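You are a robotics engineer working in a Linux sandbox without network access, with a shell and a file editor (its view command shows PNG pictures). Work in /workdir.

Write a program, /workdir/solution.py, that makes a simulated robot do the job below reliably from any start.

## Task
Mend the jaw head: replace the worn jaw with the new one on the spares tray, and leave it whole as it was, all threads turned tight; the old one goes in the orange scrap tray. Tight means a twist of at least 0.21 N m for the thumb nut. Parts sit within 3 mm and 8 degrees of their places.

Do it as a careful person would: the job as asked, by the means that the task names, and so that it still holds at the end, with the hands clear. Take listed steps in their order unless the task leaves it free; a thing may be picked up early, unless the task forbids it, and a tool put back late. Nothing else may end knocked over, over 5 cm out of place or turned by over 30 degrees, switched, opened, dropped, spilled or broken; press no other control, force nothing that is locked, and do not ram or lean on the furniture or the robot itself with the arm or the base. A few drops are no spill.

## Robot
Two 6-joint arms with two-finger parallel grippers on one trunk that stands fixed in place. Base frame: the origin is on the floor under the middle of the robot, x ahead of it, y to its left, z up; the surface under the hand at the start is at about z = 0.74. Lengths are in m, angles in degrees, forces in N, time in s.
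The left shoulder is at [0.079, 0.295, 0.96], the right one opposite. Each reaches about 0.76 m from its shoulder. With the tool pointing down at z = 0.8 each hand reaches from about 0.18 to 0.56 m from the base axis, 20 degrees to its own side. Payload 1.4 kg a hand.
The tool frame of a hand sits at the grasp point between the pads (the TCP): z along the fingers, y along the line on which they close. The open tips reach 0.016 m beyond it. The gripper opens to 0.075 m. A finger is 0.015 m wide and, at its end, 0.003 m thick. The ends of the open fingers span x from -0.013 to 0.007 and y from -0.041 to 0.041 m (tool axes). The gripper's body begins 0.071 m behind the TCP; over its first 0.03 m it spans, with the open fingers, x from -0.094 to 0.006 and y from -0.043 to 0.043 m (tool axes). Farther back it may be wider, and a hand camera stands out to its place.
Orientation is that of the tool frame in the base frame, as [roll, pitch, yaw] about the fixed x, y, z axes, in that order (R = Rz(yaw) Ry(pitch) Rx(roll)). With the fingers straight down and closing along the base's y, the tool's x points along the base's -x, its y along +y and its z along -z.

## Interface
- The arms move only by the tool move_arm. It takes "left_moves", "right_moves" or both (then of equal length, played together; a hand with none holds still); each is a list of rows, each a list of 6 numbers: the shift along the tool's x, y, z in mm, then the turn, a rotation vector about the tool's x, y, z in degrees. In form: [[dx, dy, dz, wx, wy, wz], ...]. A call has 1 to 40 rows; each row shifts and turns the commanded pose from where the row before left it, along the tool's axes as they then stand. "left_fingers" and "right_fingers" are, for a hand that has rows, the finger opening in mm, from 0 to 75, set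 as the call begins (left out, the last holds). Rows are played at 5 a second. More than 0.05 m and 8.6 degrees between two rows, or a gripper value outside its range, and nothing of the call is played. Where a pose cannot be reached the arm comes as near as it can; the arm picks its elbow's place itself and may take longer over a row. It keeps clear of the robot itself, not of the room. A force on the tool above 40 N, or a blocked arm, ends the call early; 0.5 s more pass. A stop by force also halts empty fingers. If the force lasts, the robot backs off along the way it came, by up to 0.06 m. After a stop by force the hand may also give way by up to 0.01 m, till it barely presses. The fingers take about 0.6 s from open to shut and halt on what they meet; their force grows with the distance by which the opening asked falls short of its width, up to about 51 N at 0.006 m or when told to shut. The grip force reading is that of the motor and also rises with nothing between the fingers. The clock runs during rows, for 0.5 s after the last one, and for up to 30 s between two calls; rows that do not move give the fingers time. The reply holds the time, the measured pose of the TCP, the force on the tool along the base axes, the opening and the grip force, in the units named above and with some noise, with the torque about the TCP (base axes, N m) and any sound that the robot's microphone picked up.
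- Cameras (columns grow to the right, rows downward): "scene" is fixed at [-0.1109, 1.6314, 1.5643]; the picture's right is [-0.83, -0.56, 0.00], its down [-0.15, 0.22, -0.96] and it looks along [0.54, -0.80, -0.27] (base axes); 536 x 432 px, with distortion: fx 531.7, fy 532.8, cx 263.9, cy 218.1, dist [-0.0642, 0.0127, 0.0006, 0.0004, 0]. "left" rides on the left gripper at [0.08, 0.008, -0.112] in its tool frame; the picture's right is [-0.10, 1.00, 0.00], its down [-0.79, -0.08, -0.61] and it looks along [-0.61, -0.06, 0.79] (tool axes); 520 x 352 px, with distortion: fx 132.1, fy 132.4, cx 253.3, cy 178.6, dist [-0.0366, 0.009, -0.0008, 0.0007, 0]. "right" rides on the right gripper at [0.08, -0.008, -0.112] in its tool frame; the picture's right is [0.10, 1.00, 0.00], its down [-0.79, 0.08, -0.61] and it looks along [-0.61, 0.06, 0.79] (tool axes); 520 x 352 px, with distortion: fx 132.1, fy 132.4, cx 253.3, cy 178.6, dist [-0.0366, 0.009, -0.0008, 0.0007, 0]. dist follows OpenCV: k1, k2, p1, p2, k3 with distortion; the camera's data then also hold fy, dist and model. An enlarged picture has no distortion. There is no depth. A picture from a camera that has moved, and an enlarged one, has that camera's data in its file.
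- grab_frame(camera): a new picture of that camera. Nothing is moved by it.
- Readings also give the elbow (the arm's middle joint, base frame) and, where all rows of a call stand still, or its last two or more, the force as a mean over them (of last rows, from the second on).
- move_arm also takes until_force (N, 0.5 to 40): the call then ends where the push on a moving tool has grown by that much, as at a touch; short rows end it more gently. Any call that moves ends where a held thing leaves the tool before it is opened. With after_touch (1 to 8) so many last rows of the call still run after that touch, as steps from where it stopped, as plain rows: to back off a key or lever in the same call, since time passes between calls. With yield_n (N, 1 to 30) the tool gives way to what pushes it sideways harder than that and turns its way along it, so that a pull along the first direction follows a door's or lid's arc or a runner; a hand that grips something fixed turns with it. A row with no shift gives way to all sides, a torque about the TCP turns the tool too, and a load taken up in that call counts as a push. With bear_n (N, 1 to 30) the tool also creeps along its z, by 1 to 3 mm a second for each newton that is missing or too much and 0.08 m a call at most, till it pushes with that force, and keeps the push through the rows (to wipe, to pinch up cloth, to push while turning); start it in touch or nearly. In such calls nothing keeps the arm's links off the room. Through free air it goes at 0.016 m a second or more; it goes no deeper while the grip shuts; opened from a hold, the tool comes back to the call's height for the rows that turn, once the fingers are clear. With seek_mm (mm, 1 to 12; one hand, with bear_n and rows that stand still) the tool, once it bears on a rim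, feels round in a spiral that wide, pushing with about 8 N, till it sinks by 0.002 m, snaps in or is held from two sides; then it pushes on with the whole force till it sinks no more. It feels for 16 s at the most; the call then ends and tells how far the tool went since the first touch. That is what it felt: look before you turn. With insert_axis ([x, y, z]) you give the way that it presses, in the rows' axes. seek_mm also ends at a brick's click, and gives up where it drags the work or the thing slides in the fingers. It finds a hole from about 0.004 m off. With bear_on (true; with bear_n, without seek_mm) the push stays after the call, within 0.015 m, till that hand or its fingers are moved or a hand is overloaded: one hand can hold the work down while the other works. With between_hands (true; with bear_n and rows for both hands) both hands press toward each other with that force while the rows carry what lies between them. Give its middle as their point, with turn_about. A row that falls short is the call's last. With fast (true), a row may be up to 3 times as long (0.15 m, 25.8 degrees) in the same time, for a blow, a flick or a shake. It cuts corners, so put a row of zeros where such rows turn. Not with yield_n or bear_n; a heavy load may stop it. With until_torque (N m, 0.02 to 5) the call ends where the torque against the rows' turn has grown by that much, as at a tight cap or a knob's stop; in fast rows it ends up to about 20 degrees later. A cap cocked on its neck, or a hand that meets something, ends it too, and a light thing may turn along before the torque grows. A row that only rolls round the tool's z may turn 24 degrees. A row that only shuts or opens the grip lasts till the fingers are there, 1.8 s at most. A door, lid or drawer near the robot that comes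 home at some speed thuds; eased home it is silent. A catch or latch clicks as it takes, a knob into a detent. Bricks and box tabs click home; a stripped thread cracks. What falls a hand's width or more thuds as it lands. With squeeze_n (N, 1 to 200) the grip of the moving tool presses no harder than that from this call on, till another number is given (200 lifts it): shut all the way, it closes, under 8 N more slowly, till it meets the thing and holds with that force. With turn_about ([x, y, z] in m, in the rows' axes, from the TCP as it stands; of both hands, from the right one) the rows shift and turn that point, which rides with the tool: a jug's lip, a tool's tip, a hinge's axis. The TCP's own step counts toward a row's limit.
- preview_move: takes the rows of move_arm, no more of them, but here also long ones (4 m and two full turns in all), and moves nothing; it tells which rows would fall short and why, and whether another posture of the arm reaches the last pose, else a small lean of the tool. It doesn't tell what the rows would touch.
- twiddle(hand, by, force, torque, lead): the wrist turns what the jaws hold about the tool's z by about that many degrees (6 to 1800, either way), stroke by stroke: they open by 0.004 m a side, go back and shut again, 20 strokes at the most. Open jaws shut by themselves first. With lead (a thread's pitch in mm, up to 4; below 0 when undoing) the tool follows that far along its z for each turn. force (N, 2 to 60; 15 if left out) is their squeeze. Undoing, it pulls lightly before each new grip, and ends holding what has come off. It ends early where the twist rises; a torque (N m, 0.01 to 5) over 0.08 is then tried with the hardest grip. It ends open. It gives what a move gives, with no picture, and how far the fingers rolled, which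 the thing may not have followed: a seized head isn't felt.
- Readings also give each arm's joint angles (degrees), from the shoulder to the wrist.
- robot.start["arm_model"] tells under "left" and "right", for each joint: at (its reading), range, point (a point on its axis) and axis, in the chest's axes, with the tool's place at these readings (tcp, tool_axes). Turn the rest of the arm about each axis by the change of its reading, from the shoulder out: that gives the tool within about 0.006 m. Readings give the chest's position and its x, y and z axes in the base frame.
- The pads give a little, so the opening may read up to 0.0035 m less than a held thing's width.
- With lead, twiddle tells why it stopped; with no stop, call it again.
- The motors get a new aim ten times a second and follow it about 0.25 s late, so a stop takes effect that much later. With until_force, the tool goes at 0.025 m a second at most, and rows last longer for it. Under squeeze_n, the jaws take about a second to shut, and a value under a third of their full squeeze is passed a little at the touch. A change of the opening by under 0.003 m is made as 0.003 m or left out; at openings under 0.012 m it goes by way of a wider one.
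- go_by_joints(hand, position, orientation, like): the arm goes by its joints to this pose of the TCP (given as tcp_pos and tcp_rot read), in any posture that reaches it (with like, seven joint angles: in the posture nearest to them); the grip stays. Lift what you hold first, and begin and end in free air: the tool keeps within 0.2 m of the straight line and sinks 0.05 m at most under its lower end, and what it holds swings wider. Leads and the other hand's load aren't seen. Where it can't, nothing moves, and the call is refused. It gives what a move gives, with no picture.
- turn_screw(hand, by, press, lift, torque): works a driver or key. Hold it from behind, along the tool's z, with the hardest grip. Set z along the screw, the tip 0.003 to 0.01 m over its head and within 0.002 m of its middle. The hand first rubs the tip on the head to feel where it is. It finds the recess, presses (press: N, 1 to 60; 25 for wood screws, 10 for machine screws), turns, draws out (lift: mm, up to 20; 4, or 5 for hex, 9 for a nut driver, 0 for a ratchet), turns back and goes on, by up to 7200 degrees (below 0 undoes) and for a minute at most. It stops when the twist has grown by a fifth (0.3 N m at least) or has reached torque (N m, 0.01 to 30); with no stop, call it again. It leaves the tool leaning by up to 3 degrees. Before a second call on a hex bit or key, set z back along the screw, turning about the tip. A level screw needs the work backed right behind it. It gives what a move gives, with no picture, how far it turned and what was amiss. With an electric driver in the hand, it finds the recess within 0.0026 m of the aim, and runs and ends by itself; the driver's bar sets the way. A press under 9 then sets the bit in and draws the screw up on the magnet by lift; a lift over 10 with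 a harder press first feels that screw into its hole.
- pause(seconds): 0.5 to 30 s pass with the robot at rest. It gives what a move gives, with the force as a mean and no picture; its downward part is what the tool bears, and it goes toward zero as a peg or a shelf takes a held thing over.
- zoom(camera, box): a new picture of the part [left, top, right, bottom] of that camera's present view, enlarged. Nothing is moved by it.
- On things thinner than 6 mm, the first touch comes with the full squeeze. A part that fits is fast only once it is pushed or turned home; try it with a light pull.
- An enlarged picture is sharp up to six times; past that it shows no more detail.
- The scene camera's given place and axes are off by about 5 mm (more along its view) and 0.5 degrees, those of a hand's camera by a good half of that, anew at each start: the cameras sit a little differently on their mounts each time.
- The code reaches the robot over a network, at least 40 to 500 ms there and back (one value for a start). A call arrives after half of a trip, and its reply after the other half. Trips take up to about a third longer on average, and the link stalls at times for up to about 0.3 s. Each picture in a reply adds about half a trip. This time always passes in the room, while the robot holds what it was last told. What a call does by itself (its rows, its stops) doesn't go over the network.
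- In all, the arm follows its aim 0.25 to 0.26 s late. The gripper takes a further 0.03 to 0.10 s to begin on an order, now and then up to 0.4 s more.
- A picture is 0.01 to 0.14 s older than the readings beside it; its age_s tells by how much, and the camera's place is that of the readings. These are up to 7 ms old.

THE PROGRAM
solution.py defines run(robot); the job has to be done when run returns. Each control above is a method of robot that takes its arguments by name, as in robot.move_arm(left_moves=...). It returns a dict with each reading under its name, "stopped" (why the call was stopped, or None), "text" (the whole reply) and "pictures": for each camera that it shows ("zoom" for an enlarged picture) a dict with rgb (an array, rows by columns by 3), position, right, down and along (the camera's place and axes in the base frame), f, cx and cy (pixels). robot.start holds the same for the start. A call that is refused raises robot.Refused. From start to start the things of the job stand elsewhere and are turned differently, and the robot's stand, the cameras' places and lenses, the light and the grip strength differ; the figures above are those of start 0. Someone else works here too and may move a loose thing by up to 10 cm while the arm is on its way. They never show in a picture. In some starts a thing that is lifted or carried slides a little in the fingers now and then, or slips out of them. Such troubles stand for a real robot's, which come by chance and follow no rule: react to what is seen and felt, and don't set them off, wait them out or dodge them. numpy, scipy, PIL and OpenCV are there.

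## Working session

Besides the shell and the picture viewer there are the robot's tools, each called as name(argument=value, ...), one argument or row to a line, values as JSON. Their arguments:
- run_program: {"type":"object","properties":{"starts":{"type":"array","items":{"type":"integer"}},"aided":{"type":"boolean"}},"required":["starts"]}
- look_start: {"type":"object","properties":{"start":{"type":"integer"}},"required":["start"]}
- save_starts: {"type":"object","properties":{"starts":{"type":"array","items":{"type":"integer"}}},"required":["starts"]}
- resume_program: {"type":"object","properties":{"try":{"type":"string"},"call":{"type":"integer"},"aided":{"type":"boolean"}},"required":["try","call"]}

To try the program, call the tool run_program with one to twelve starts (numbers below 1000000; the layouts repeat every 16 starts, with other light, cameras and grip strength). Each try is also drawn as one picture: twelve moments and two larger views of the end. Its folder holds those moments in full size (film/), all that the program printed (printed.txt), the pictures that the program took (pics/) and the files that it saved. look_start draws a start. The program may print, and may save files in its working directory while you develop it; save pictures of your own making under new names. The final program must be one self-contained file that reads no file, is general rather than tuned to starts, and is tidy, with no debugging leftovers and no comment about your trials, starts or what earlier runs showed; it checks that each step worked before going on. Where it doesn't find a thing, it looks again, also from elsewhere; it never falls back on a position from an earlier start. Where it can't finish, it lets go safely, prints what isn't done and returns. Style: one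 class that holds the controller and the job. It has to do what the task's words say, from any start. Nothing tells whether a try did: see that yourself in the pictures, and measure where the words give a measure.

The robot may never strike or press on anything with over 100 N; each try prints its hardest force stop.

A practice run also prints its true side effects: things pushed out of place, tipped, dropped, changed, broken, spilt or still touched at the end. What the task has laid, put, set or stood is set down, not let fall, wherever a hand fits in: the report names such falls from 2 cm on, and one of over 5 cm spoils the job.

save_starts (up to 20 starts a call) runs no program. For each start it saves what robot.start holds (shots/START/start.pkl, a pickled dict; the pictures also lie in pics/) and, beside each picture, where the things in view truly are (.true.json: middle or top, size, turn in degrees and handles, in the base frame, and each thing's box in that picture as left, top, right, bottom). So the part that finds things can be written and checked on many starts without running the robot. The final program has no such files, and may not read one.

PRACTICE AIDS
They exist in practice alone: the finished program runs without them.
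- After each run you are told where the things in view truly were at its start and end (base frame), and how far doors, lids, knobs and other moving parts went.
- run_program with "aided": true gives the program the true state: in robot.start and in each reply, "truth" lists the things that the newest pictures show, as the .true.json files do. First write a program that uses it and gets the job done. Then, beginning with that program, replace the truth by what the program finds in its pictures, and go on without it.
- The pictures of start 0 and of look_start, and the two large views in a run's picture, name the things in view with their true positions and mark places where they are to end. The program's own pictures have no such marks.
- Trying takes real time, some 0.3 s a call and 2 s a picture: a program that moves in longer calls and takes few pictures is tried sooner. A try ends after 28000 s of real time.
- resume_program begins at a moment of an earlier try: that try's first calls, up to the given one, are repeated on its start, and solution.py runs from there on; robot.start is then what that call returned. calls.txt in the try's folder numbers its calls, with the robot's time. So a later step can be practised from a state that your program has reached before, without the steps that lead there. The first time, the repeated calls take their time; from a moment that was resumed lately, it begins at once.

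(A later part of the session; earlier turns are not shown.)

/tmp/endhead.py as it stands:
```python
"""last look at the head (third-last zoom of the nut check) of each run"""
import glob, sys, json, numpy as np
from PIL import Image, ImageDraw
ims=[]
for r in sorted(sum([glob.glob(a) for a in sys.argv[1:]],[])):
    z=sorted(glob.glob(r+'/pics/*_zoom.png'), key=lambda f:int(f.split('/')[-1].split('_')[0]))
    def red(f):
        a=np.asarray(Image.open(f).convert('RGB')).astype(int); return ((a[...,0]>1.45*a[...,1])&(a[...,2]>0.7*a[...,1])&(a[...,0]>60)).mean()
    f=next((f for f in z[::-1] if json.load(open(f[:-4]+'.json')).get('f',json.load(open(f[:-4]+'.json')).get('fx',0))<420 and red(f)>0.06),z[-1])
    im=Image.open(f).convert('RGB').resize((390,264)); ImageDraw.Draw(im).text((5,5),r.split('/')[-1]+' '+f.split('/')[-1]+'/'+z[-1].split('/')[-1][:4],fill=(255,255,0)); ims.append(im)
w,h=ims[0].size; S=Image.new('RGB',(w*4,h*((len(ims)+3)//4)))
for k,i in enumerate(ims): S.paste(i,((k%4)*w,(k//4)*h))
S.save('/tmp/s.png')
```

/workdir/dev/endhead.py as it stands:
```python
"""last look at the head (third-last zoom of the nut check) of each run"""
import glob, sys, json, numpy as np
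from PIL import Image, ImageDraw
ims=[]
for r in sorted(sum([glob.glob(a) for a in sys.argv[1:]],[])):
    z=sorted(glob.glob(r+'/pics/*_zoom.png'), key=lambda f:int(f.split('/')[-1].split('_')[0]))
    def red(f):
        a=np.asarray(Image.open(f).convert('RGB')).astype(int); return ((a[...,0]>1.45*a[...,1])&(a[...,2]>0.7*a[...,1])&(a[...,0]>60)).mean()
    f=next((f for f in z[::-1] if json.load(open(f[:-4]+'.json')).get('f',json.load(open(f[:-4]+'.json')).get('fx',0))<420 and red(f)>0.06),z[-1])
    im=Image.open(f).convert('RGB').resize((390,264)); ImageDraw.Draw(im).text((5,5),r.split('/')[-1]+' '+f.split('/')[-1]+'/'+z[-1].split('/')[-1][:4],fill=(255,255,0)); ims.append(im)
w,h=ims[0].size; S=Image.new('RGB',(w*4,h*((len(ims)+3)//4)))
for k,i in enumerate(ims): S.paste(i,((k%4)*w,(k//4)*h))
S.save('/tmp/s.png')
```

run_program(
  starts=[1040,1041,1042,1043,1044,1045,1046,1047,1048,1049,1050,1051],
)

```text
start 1040: the program ran to its end; ended at 1873 s after 712 calls; force stops 0; side effects: none; picture: runs/042_start1040/film.png
truly, at the start (base frame, m): jaw middle [0.504, 0.201, 0.781], turned 135.0 degrees; jaw middle [0.466, -0.165, 0.765], turned -14.0 degrees; cam ring middle [0.508, 0.18, 0.812], turned -90.0 degrees; funnel bridge middle [0.525, 0.18, 0.82], turned -90.0 degrees; thumb nut middle [0.525, 0.25, 0.82], turned -90.0 degrees; thumb nut middle [0.525, 0.11, 0.82], turned -90.0 degrees; worn jaw middle [0.504, 0.159, 0.781], turned -135.0 degrees; orange scrap tray top [0.64, -0.12, 0.744], turned -90.0 degrees; spares tray middle [0.47, -0.166, 0.748], turned -104.0 degrees
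truly, at the end (base frame, m): jaw middle [0.546, 0.159, 0.781], turned -45.0 degrees; jaw middle [0.504, 0.201, 0.781], turned 135.0 degrees; jaw middle [0.504, 0.159, 0.781], turned -136.0 degrees; cam ring middle [0.508, 0.18, 0.812], turned -90.0 degrees; funnel bridge middle [0.526, 0.18, 0.82], turned -90.0 degrees; thumb nut middle [0.525, 0.25, 0.82], turned 5.0 degrees; thumb nut middle [0.525, 0.11, 0.82], turned -32.0 degrees; worn jaw middle [0.637, -0.121, 0.765], turned -164.0 degrees; orange scrap tray top [0.64, -0.12, 0.744], turned -90.0 degrees; spares tray middle [0.47, -0.166, 0.748], turned -104.0 degrees
The right thumb nut is tight at 0.36 N m.
The left thumb nut is tight at 0.34 N m.
The right thumb nut is tight at 0.34 N m.
The jaw head is mended.

start 1041: the program ran to its end; ended at 1881 s after 739 calls; force stops 0; side effects: none; picture: runs/042_start1041/film.png
truly, at the start (base frame, m): jaw middle [0.504, 0.151, 0.781], turned 135.0 degrees; jaw middle [0.41, -0.182, 0.765], turned 36.0 degrees; cam ring middle [0.508, 0.13, 0.812], turned -90.0 degrees; funnel bridge middle [0.525, 0.13, 0.82], turned -90.0 degrees; thumb nut middle [0.525, 0.2, 0.82], turned -90.0 degrees; thumb nut middle [0.525, 0.06, 0.82], turned -90.0 degrees; worn jaw middle [0.504, 0.109, 0.781], turned -135.0 degrees; orange scrap tray top [0.64, -0.17, 0.744], turned -90.0 degrees; spares tray middle [0.413, -0.18, 0.748], turned -54.0 degrees
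truly, at the end (base frame, m): jaw middle [0.546, 0.109, 0.781], turned -45.0 degrees; jaw middle [0.504, 0.151, 0.781], turned 135.0 degrees; jaw middle [0.504, 0.109, 0.781], turned -135.0 degrees; cam ring middle [0.508, 0.13, 0.812], turned -90.0 degrees; funnel bridge middle [0.526, 0.129, 0.82], turned -90.0 degrees; thumb nut middle [0.525, 0.2, 0.82], turned 8.0 degrees; thumb nut middle [0.525, 0.06, 0.82], turned 80.0 degrees; worn jaw middle [0.639, -0.171, 0.765], turned -168.0 degrees; orange scrap tray top [0.64, -0.17, 0.744], turned -90.0 degrees; spares tray middle [0.413, -0.18, 0.748], turned -54.0 degrees
The right thumb nut is tight at 0.36 N m.
The left thumb nut is tight at 0.37 N m.
The right thumb nut is tight at 0.41 N m.
The jaw head is mended.

start 1042: the program ran to its end; ended at 2038 s after 781 calls; force stops 0; side effects: none; picture: runs/042_start1042/film.png
truly, at the start (base frame, m): jaw middle [0.504, 0.151, 0.781], turned 135.0 degrees; jaw middle [0.489, -0.11, 0.765], turned -17.0 degrees; cam ring middle [0.508, 0.13, 0.812], turned -90.0 degrees; funnel bridge middle [0.525, 0.13, 0.82], turned -90.0 degrees; thumb nut middle [0.525, 0.2, 0.82], turned -90.0 degrees; thumb nut middle [0.525, 0.06, 0.82], turned -90.0 degrees; worn jaw middle [0.504, 0.109, 0.781], turned -135.0 degrees; orange scrap tray top [0.64, -0.17, 0.744], turned -90.0 degrees; spares tray middle [0.493, -0.111, 0.748], turned -107.0 degrees
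truly, at the end (base frame, m): jaw middle [0.546, 0.109, 0.781], turned -45.0 degrees; jaw middle [0.504, 0.151, 0.781], turned 135.0 degrees; jaw middle [0.504, 0.109, 0.781], turned -136.0 degrees; cam ring middle [0.508, 0.13, 0.812], turned -90.0 degrees; funnel bridge middle [0.526, 0.129, 0.82], turned -90.0 degrees; thumb nut middle [0.525, 0.2, 0.82], turned 8.0 degrees; thumb nut middle [0.525, 0.06, 0.82], turned 85.0 degrees; worn jaw middle [0.641, -0.169, 0.765], turned -167.0 degrees; orange scrap tray top [0.64, -0.17, 0.744], turned -90.0 degrees; spares tray middle [0.493, -0.111, 0.748], turned -107.0 degrees
Trying to screw the right thumb nut on: the right thumb nut is not where it was.
The right thumb nut is tight at 0.36 N m.
The left thumb nut is tight at 0.38 N m.
The right thumb nut is tight at 0.39 N m.
The jaw head is mended.

start 1043: the program ran to its end; ended at 2028 s after 810 calls; force stops 0; side effects: none; picture: runs/042_start1043/film.png
truly, at the start (base frame, m): jaw middle [0.564, -0.209, 0.781], turned 0.0 degrees; jaw middle [0.534, -0.179, 0.781], turned 90.0 degrees; jaw middle [0.285, -0.349, 0.765], turned -10.0 degrees; cam ring middle [0.522, -0.196, 0.812], turned -135.0 degrees; funnel bridge middle [0.534, -0.209, 0.82], turned -135.0 degrees; thumb nut middle [0.583, -0.159, 0.82], turned -135.0 degrees; thumb nut middle [0.484, -0.258, 0.82], turned -135.0 degrees; worn jaw middle [0.504, -0.209, 0.781], turned -180.0 degrees; orange scrap tray top [0.403, -0.502, 0.744], turned -135.0 degrees; spares tray middle [0.289, -0.35, 0.748], turned -100.0 degrees; scrap tray middle [0.403, -0.502, 0.755], turned -135.0 degrees
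truly, at the end (base frame, m): jaw middle [0.534, -0.238, 0.781], turned -90.0 degrees; jaw middle [0.564, -0.209, 0.781], turned 0.0 degrees; jaw middle [0.534, -0.178, 0.781], turned 90.0 degrees; jaw middle [0.504, -0.208, 0.781], turned -179.0 degrees; cam ring middle [0.523, -0.196, 0.812], turned -135.0 degrees; funnel bridge middle [0.535, -0.208, 0.82], turned -135.0 degrees; thumb nut middle [0.583, -0.159, 0.82], turned -84.0 degrees; thumb nut middle [0.484, -0.258, 0.82], turned 3.0 degrees; worn jaw middle [0.404, -0.503, 0.765], turned 150.0 degrees; orange scrap tray top [0.403, -0.502, 0.744], turned -135.0 degrees; spares tray middle [0.289, -0.35, 0.748], turned -100.0 degrees; scrap tray middle [0.403, -0.502, 0.755], turned -135.0 degrees; leaflet middle [0.711, -0.357, 0.873], turned -127.0 degrees
Trying to screw the right thumb nut on: the right thumb nut is not where it was.
The right thumb nut is tight at 0.36 N m.
The left thumb nut is tight at 0.37 N m.
The right thumb nut is tight at 0.34 N m.
The jaw head is mended.

start 1044: the program ran to its end; ended at 1994 s after 720 calls; force stops 0; side effects: none; picture: runs/042_start1044/film.png
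truly, at the start (base frame, m): jaw middle [0.504, 0.251, 0.781], turned 135.0 degrees; jaw middle [0.477, -0.076, 0.765], turned -21.0 degrees; cam ring middle [0.508, 0.23, 0.812], turned -90.0 degrees; funnel bridge middle [0.525, 0.23, 0.82], turned -90.0 degrees; thumb nut middle [0.525, 0.3, 0.82], turned -90.0 degrees; thumb nut middle [0.525, 0.16, 0.82], turned -90.0 degrees; orange scrap tray top [0.64, -0.07, 0.744], turned -90.0 degrees; spares tray middle [0.481, -0.077, 0.748], turned -111.0 degrees; scrap tray middle [0.64, -0.07, 0.755], turned -90.0 degrees
truly, at the end (base frame, m): jaw middle [0.546, 0.209, 0.781], turned -45.0 degrees; jaw middle [0.504, 0.251, 0.781], turned 135.0 degrees; jaw middle [0.505, 0.209, 0.781], turned -135.0 degrees; cam ring middle [0.509, 0.23, 0.812], turned -90.0 degrees; funnel bridge middle [0.525, 0.23, 0.82], turned -90.0 degrees; thumb nut middle [0.525, 0.3, 0.82], turned -1.0 degrees; thumb nut middle [0.525, 0.16, 0.82], turned -29.0 degrees; worn jaw middle [0.643, -0.073, 0.765], turned -158.0 degrees; orange scrap tray top [0.64, -0.07, 0.744], turned -90.0 degrees; spares tray middle [0.481, -0.077, 0.748], turned -111.0 degrees
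Trying to screw the right thumb nut on: the right thumb nut slipped out of the fingers.
The right thumb nut is tight at 0.41 N m.
The left thumb nut is tight at 0.38 N m.
The right thumb nut is tight at 0.39 N m.
The jaw head is mended.

start 1045: the program ran to its end; ended at 1916 s after 836 calls; force stops 0; side effects: none; picture: runs/042_start1045/film.png
truly, at the start (base frame, m): jaw middle [0.504, 0.151, 0.781], turned 135.0 degrees; jaw middle [0.483, -0.087, 0.765], turned 15.0 degrees; cam ring middle [0.508, 0.13, 0.812], turned -90.0 degrees; funnel bridge middle [0.525, 0.13, 0.82], turned -90.0 degrees; thumb nut middle [0.525, 0.2, 0.82], turned -90.0 degrees; thumb nut middle [0.525, 0.06, 0.82], turned -90.0 degrees; orange scrap tray top [0.64, -0.17, 0.744], turned -90.0 degrees; spares tray middle [0.487, -0.086, 0.748], turned -75.0 degrees
truly, at the end (base frame, m): jaw middle [0.546, 0.108, 0.781], turned -45.0 degrees; jaw middle [0.504, 0.151, 0.781], turned 135.0 degrees; jaw middle [0.504, 0.109, 0.781], turned -136.0 degrees; cam ring middle [0.509, 0.129, 0.812], turned -90.0 degrees; funnel bridge middle [0.526, 0.129, 0.82], turned -90.0 degrees; thumb nut middle [0.525, 0.2, 0.82], turned -53.0 degrees; thumb nut middle [0.525, 0.06, 0.82], turned 19.0 degrees; worn jaw middle [0.639, -0.169, 0.765], turned -167.0 degrees; orange scrap tray top [0.64, -0.17, 0.744], turned -90.0 degrees; spares tray middle [0.487, -0.086, 0.748], turned -75.0 degrees
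The right thumb nut is tight at 0.37 N m.
The left thumb nut is tight at 0.42 N m.
The right thumb nut is tight at 0.35 N m.
The jaw head is mended.

start 1046: the program ran to its end; ended at 2349 s after 936 calls; force stops 0; side effects: none; picture: runs/042_start1046/film.png
truly, at the start (base frame, m): jaw middle [0.504, 0.151, 0.781], turned 135.0 degrees; jaw middle [0.394, -0.192, 0.765], turned 19.0 degrees; cam ring middle [0.508, 0.13, 0.812], turned -90.0 degrees; funnel bridge middle [0.525, 0.13, 0.82], turned -90.0 degrees; thumb nut middle [0.525, 0.2, 0.82], turned -90.0 degrees; thumb nut middle [0.525, 0.06, 0.82], turned -90.0 degrees; worn jaw middle [0.504, 0.109, 0.781], turned -135.0 degrees; orange scrap tray top [0.64, -0.17, 0.744], turned -90.0 degrees; spares tray middle [0.397, -0.191, 0.748], turned -71.0 degrees
truly, at the end (base frame, m): jaw middle [0.546, 0.108, 0.781], turned -45.0 degrees; jaw middle [0.504, 0.151, 0.781], turned 135.0 degrees; jaw middle [0.504, 0.109, 0.781], turned -136.0 degrees; cam ring middle [0.508, 0.129, 0.812], turned -90.0 degrees; funnel bridge middle [0.525, 0.129, 0.82], turned -90.0 degrees; thumb nut middle [0.525, 0.2, 0.82], turned 10.0 degrees; thumb nut middle [0.525, 0.06, 0.82], turned 77.0 degrees; worn jaw middle [0.641, -0.168, 0.765], turned -166.0 degrees; orange scrap tray top [0.64, -0.17, 0.744], turned -90.0 degrees; spares tray middle [0.397, -0.191, 0.748], turned -71.0 degrees
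Trying to put the cam ring back: the cam ring is not where it was.
Trying to screw the right thumb nut on: the right thumb nut slipped out of the fingers.
The right thumb nut is tight at 0.38 N m.
Trying to screw the left thumb nut on: the left thumb nut slipped out of the fingers.
Trying to screw the left thumb nut on: the left thumb nut slipped out of the fingers.
Trying to screw the left thumb nut on: the left thumb nut slipped out of the fingers.
Trying to screw the left thumb nut on: the left thumb nut slipped out of the fingers.
The left thumb nut is tight at 0.38 N m.
The right thumb nut is tight at 0.36 N m.
The jaw head is mended.

start 1047: the program ran to its end; ended at 1969 s after 810 calls; force stops 0; side effects: none; picture: runs/042_start1047/film.png
truly, at the start (base frame, m): jaw middle [0.504, 0.201, 0.781], turned 135.0 degrees; jaw middle [0.462, -0.107, 0.765], turned 16.0 degrees; cam ring middle [0.508, 0.18, 0.812], turned -90.0 degrees; funnel bridge middle [0.525, 0.18, 0.82], turned -90.0 degrees; thumb nut middle [0.525, 0.25, 0.82], turned -90.0 degrees; thumb nut middle [0.525, 0.11, 0.82], turned -90.0 degrees; worn jaw middle [0.504, 0.159, 0.781], turned -135.0 degrees; orange scrap tray top [0.64, -0.12, 0.744], turned -90.0 degrees; spares tray middle [0.465, -0.106, 0.748], turned -74.0 degrees; scrap tray middle [0.64, -0.12, 0.755], turned -90.0 degrees
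truly, at the end (base frame, m): jaw middle [0.546, 0.159, 0.781], turned -45.0 degrees; jaw middle [0.504, 0.201, 0.781], turned 135.0 degrees; jaw middle [0.504, 0.159, 0.781], turned -135.0 degrees; cam ring middle [0.509, 0.18, 0.812], turned -90.0 degrees; funnel bridge middle [0.526, 0.18, 0.82], turned -90.0 degrees; thumb nut middle [0.525, 0.25, 0.82], turned 7.0 degrees; thumb nut middle [0.525, 0.11, 0.82], turned 78.0 degrees; worn jaw middle [0.636, -0.122, 0.765], turned -162.0 degrees; orange scrap tray top [0.64, -0.12, 0.744], turned -90.0 degrees; spares tray middle [0.465, -0.106, 0.748], turned -74.0 degrees
The right thumb nut is tight at 0.37 N m.
The left thumb nut is tight at 0.38 N m.
The right thumb nut is tight at 0.39 N m.
The jaw head is mended.

start 1048: the program ran to its end; ended at 2250 s after 870 calls; force stops 0; side effects: none; picture: runs/042_start1048/film.png
truly, at the start (base frame, m): jaw middle [0.504, 0.151, 0.781], turned 135.0 degrees; jaw middle [0.493, -0.149, 0.765], turned -10.0 degrees; cam ring middle [0.508, 0.13, 0.812], turned -90.0 degrees; funnel bridge middle [0.525, 0.13, 0.82], turned -90.0 degrees; thumb nut middle [0.525, 0.2, 0.82], turned -90.0 degrees; thumb nut middle [0.525, 0.06, 0.82], turned -90.0 degrees; worn jaw middle [0.504, 0.109, 0.781], turned -135.0 degrees; orange scrap tray top [0.64, -0.17, 0.744], turned -90.0 degrees; spares tray middle [0.497, -0.149, 0.748], turned -100.0 degrees
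truly, at the end (base frame, m): jaw middle [0.546, 0.109, 0.781], turned -45.0 degrees; jaw middle [0.504, 0.151, 0.781], turned 135.0 degrees; jaw middle [0.504, 0.109, 0.781], turned -136.0 degrees; cam ring middle [0.509, 0.13, 0.812], turned -90.0 degrees; funnel bridge middle [0.526, 0.129, 0.82], turned -90.0 degrees; thumb nut middle [0.525, 0.2, 0.82], turned 147.0 degrees; thumb nut middle [0.525, 0.06, 0.82], turned -9.0 degrees; worn jaw middle [0.634, -0.17, 0.765], turned -167.0 degrees; orange scrap tray top [0.64, -0.17, 0.744], turned -90.0 degrees; spares tray middle [0.497, -0.149, 0.748], turned -100.0 degrees
Trying to put the cam ring back: the cam ring slipped out of the fingers.
Trying to put the funnel bridge back: the funnel bridge is not where it was.
The right thumb nut is tight at 0.30 N m.
Trying to screw the left thumb nut on: the left thumb nut is not where it was.
The left thumb nut is tight at 0.36 N m.
The right thumb nut is tight at 0.39 N m.
The jaw head is mended.

start 1049: the program ran to its end; ended at 1991 s after 795 calls; force stops 0; side effects: none; picture: runs/042_start1049/film.png
truly, at the start (base frame, m): jaw middle [0.504, 0.151, 0.781], turned 135.0 degrees; jaw middle [0.452, -0.198, 0.765], turned -30.0 degrees; cam ring middle [0.508, 0.13, 0.812], turned -90.0 degrees; funnel bridge middle [0.525, 0.13, 0.82], turned -90.0 degrees; thumb nut middle [0.525, 0.2, 0.82], turned -90.0 degrees; thumb nut middle [0.525, 0.06, 0.82], turned -90.0 degrees; orange scrap tray top [0.64, -0.17, 0.744], turned -90.0 degrees; spares tray middle [0.455, -0.2, 0.748], turned -120.0 degrees
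truly, at the end (base frame, m): jaw middle [0.546, 0.109, 0.781], turned -45.0 degrees; jaw middle [0.504, 0.151, 0.781], turned 135.0 degrees; jaw middle [0.504, 0.108, 0.781], turned -136.0 degrees; cam ring middle [0.508, 0.13, 0.812], turned -90.0 degrees; funnel bridge middle [0.526, 0.129, 0.82], turned -90.0 degrees; thumb nut middle [0.525, 0.2, 0.82], turned 11.0 degrees; thumb nut middle [0.525, 0.06, 0.82], turned 74.0 degrees; worn jaw middle [0.628, -0.172, 0.765], turned -167.0 degrees; orange scrap tray top [0.64, -0.17, 0.744], turned -90.0 degrees; spares tray middle [0.455, -0.2, 0.748], turned -120.0 degrees
The right thumb nut is tight at 0.35 N m.
The left thumb nut is tight at 0.37 N m.
The right thumb nut is tight at 0.39 N m.
The jaw head is mended.

start 1050: the program ran to its end; ended at 1866 s after 800 calls; force stops 0; side effects: none; picture: runs/042_start1050/film.png
truly, at the start (base frame, m): jaw middle [0.504, 0.151, 0.781], turned 135.0 degrees; jaw middle [0.444, -0.112, 0.765], turned -5.0 degrees; cam ring middle [0.508, 0.13, 0.812], turned -90.0 degrees; funnel bridge middle [0.525, 0.13, 0.82], turned -90.0 degrees; thumb nut middle [0.525, 0.2, 0.82], turned -90.0 degrees; thumb nut middle [0.525, 0.06, 0.82], turned -90.0 degrees; worn jaw middle [0.504, 0.109, 0.781], turned -135.0 degrees; orange scrap tray top [0.64, -0.17, 0.744], turned -90.0 degrees; spares tray middle [0.448, -0.112, 0.748], turned -95.0 degrees
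truly, at the end (base frame, m): jaw middle [0.546, 0.108, 0.781], turned -45.0 degrees; jaw middle [0.504, 0.151, 0.781], turned 135.0 degrees; jaw middle [0.504, 0.109, 0.781], turned -136.0 degrees; cam ring middle [0.508, 0.129, 0.812], turned -90.0 degrees; funnel bridge middle [0.526, 0.129, 0.82], turned -90.0 degrees; thumb nut middle [0.525, 0.2, 0.82], turned -40.0 degrees; thumb nut middle [0.525, 0.06, 0.82], turned -2.0 degrees; worn jaw middle [0.64, -0.17, 0.765], turned -167.0 degrees; orange scrap tray top [0.64, -0.17, 0.744], turned -90.0 degrees; spares tray middle [0.448, -0.112, 0.748], turned -95.0 degrees
The right thumb nut is tight at 0.36 N m.
The left thumb nut is tight at 0.34 N m.
The right thumb nut is tight at 0.39 N m.
The jaw head is mended.

start 1051: the program ran to its end; ended at 2379 s after 871 calls; force stops 0; side effects: none; picture: runs/042_start1051/film.png
truly, at the start (base frame, m): jaw middle [0.504, 0.201, 0.781], turned 135.0 degrees; jaw middle [0.491, -0.105, 0.765], turned 1.0 degrees; cam ring middle [0.508, 0.18, 0.812], turned -90.0 degrees; funnel bridge middle [0.525, 0.18, 0.82], turned -90.0 degrees; thumb nut middle [0.525, 0.25, 0.82], turned -90.0 degrees; orange scrap tray top [0.64, -0.12, 0.744], turned -90.0 degrees; spares tray middle [0.495, -0.105, 0.748], turned -89.0 degrees; scrap tray middle [0.64, -0.12, 0.755], turned -90.0 degrees
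truly, at the end (base frame, m): jaw middle [0.547, 0.159, 0.781], turned -45.0 degrees; jaw middle [0.547, 0.201, 0.781], turned 45.0 degrees; jaw middle [0.504, 0.201, 0.781], turned 135.0 degrees; jaw middle [0.504, 0.159, 0.781], turned -135.0 degrees; cam ring middle [0.509, 0.18, 0.812], turned -90.0 degrees; funnel bridge middle [0.526, 0.181, 0.82], turned -90.0 degrees; thumb nut middle [0.525, 0.25, 0.82], turned -42.0 degrees; thumb nut middle [0.525, 0.11, 0.82], turned 78.0 degrees; worn jaw middle [0.629, -0.123, 0.765], turned -163.0 degrees; orange scrap tray top [0.64, -0.12, 0.744], turned -90.0 degrees; spares tray middle [0.495, -0.105, 0.748], turned -89.0 degrees
Trying to take the worn jaw out: the worn jaw slipped out of the fingers.
The right thumb nut is tight at 0.40 N m.
The left thumb nut is tight at 0.35 N m.
The right thumb nut is tight at 0.36 N m.
The jaw head is mended.
```

```bash
cd /workdir && python3 dev/endhead.py 'runs/042_start*' && cat runs/042_start*/printed.txt | grep -v "tight at\|mended" ; echo; for d in runs/042_start*; do echo $d $(grep -ci "thud" $d/calls.txt) $(grep -ci "crack" $d/calls.txt); done; ls runs/042_start1046
```

```text
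Trying to screw the right thumb nut on: the right thumb nut is not where it was.
Trying to screw the right thumb nut on: the right thumb nut is not where it was.
Trying to screw the right thumb nut on: the right thumb nut slipped out of the fingers.
Trying to put the cam ring back: the cam ring is not where it was.
Trying to screw the right thumb nut on: the right thumb nut slipped out of the fingers.
Trying to screw the left thumb nut on: the left thumb nut slipped out of the fingers.
Trying to screw the left thumb nut on: the left thumb nut slipped out of the fingers.
Trying to screw the left thumb nut on: the left thumb nut slipped out of the fingers.
Trying to screw the left thumb nut on: the left thumb nut slipped out of the fingers.
Trying to put the cam ring back: the cam ring slipped out of the fingers.
Trying to put the funnel bridge back: the funnel bridge is not where it was.
Trying to screw the left thumb nut on: the left thumb nut is not where it was.
Trying to take the worn jaw out: the worn jaw slipped out of the fingers.

runs/042_start1040 0 0
runs/042_start1041 0 0
runs/042_start1042 0 0
runs/042_start1043 0 0
runs/042_start1044 0 0
runs/042_start1045 0 0
runs/042_start1046 0 0
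runs/042_start1047 0 0
runs/042_start1048 0 0
runs/042_start1049 0 0
runs/042_start1050 0 0
runs/042_start1051 0 0
calls.txt
film
film.png
pics
printed.txt
solution.py
```

View /tmp/s.png

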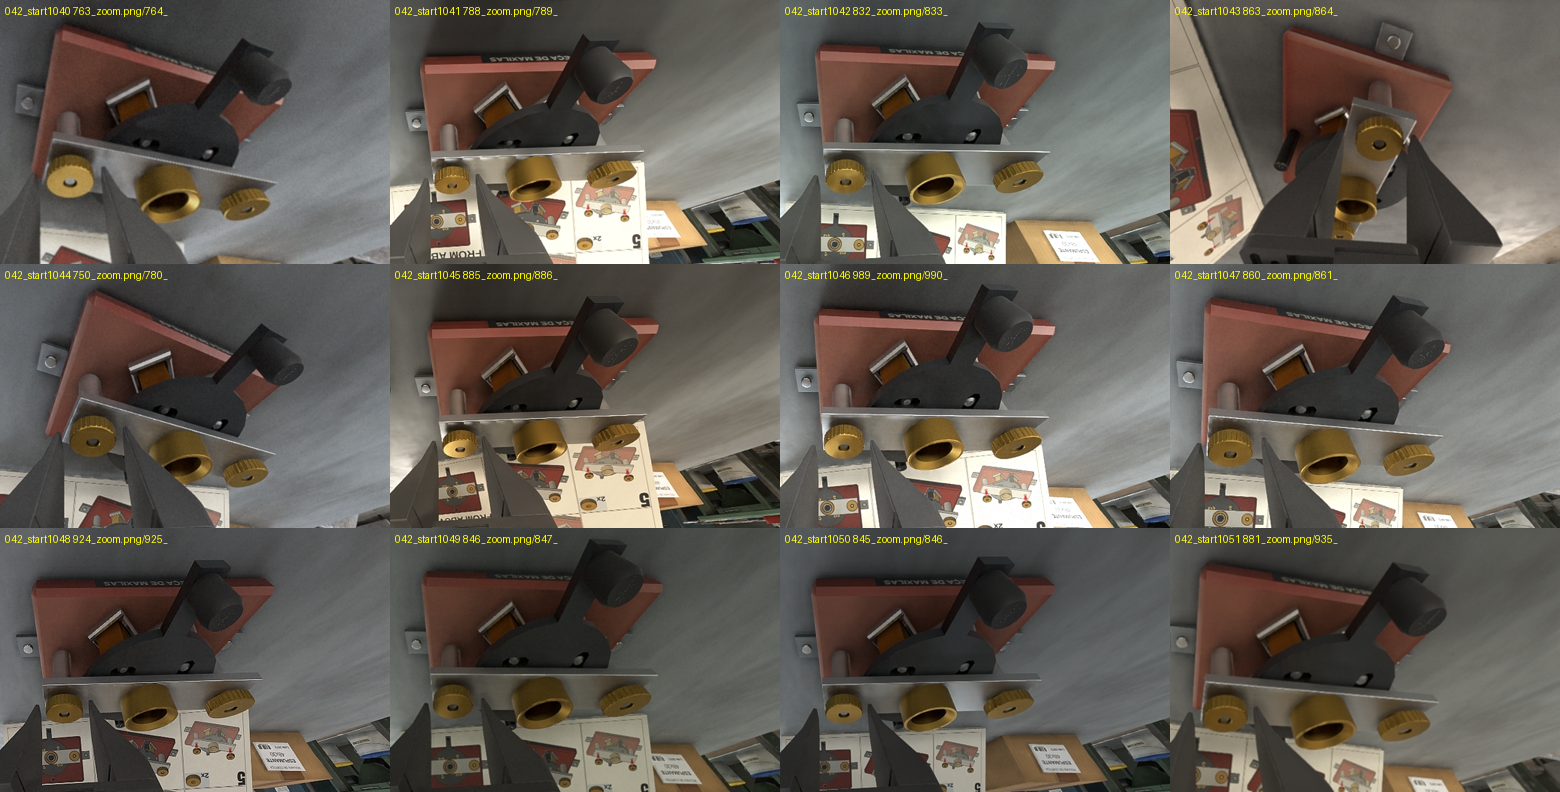

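View /workdir/runs/042_start1046/film.png

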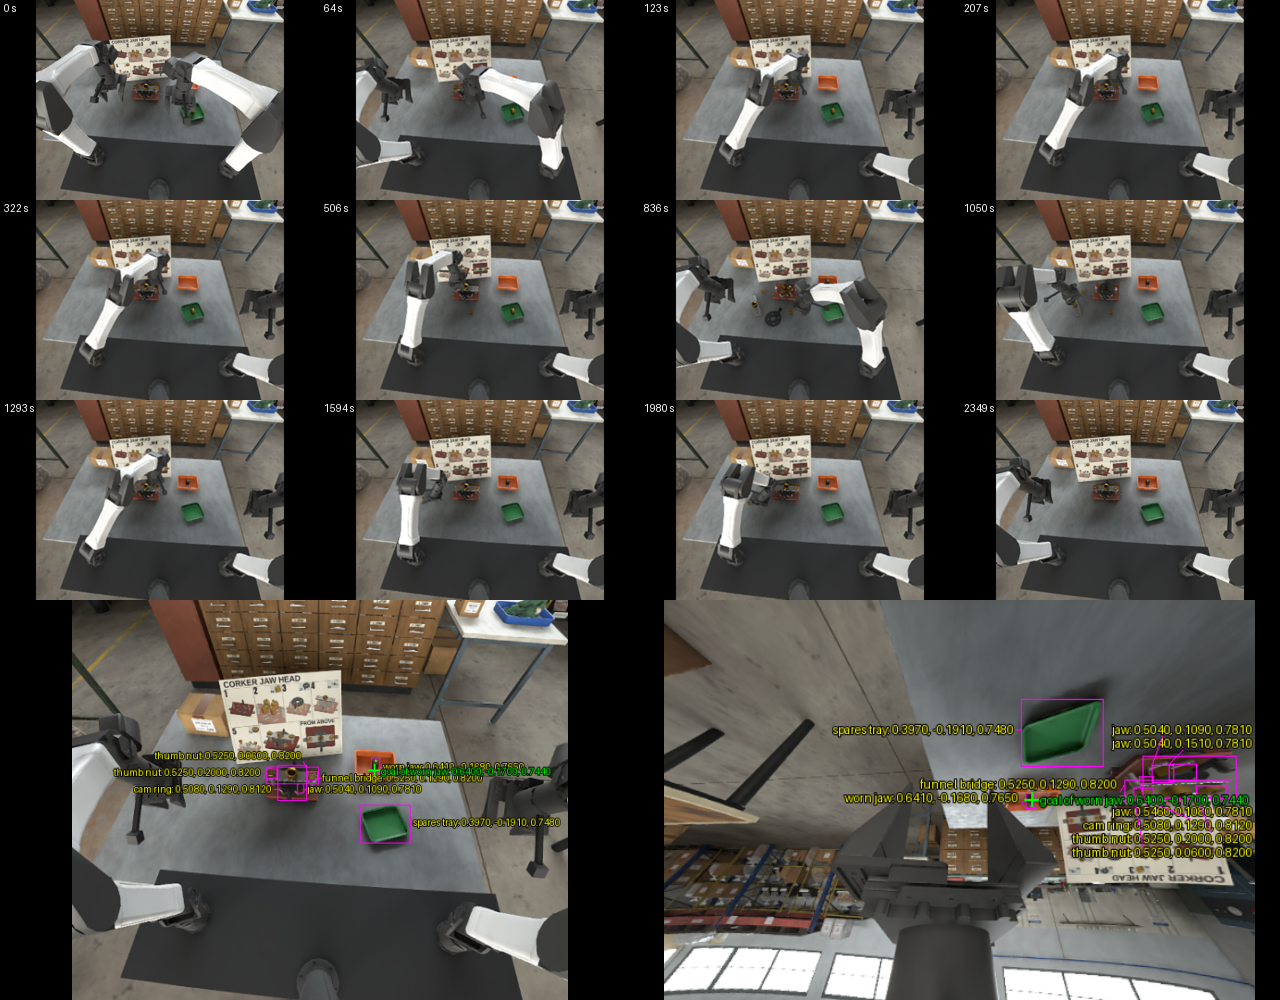

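View /workdir/runs/042_start1043/film.png

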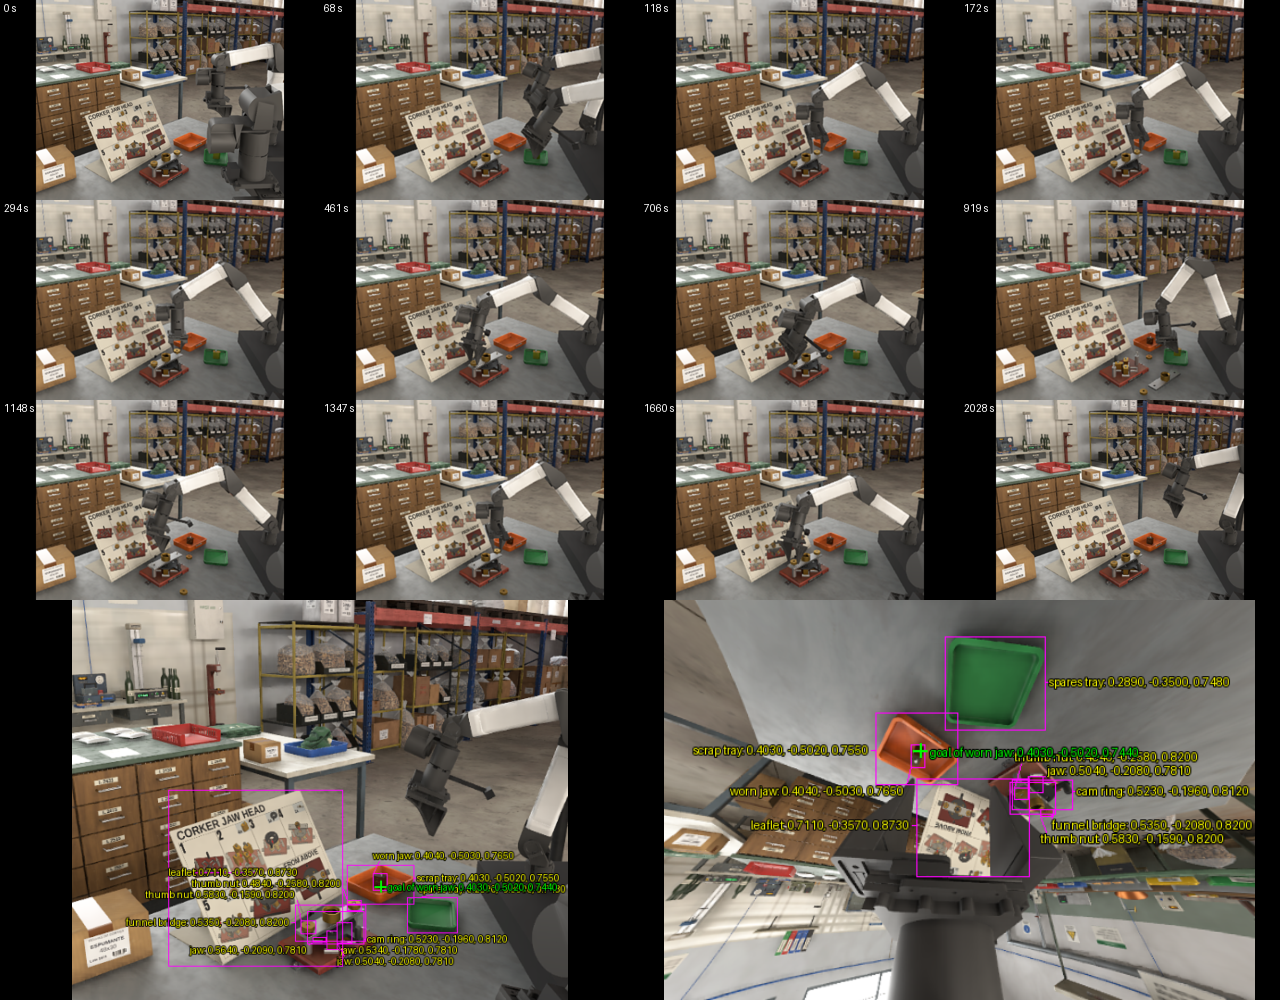

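```bash
cd /workdir && for d in runs/041_start* runs/042_start*; do cmp -s $d/solution.py solution.py || echo "DIFFERENT $d"; done
echo "mended: $(grep -l 'is mended' runs/04[12]_start*/printed.txt | wc -l)"
echo "slips: $(cat runs/04[12]_start*/printed.txt | grep -c 'slipped') in $(grep -l 'slipped' runs/04[12]_start*/printed.txt | wc -l) tries"
echo "not where it was: $(cat runs/04[12]_start*/printed.txt | grep -c 'not where it was')"
grep -v "tight at\|is mended\|slipped\|not where it was" runs/04[12]_start*/printed.txt
cat runs/04[12]_start*/printed.txt | grep -o "tight at [0-9.]*" | sort | sed -n '1p;$p'
```

```text
mended: 24
slips: 15 in 8 tries
not where it was: 9
runs/041_start1038/printed.txt:Trying to put the new jaw in: the new jaw does not come to stand there.
runs/041_start1039/printed.txt:Trying to take the cam ring off: the cam ring does not come to stand there.
tight at 0.30
tight at 0.47
```

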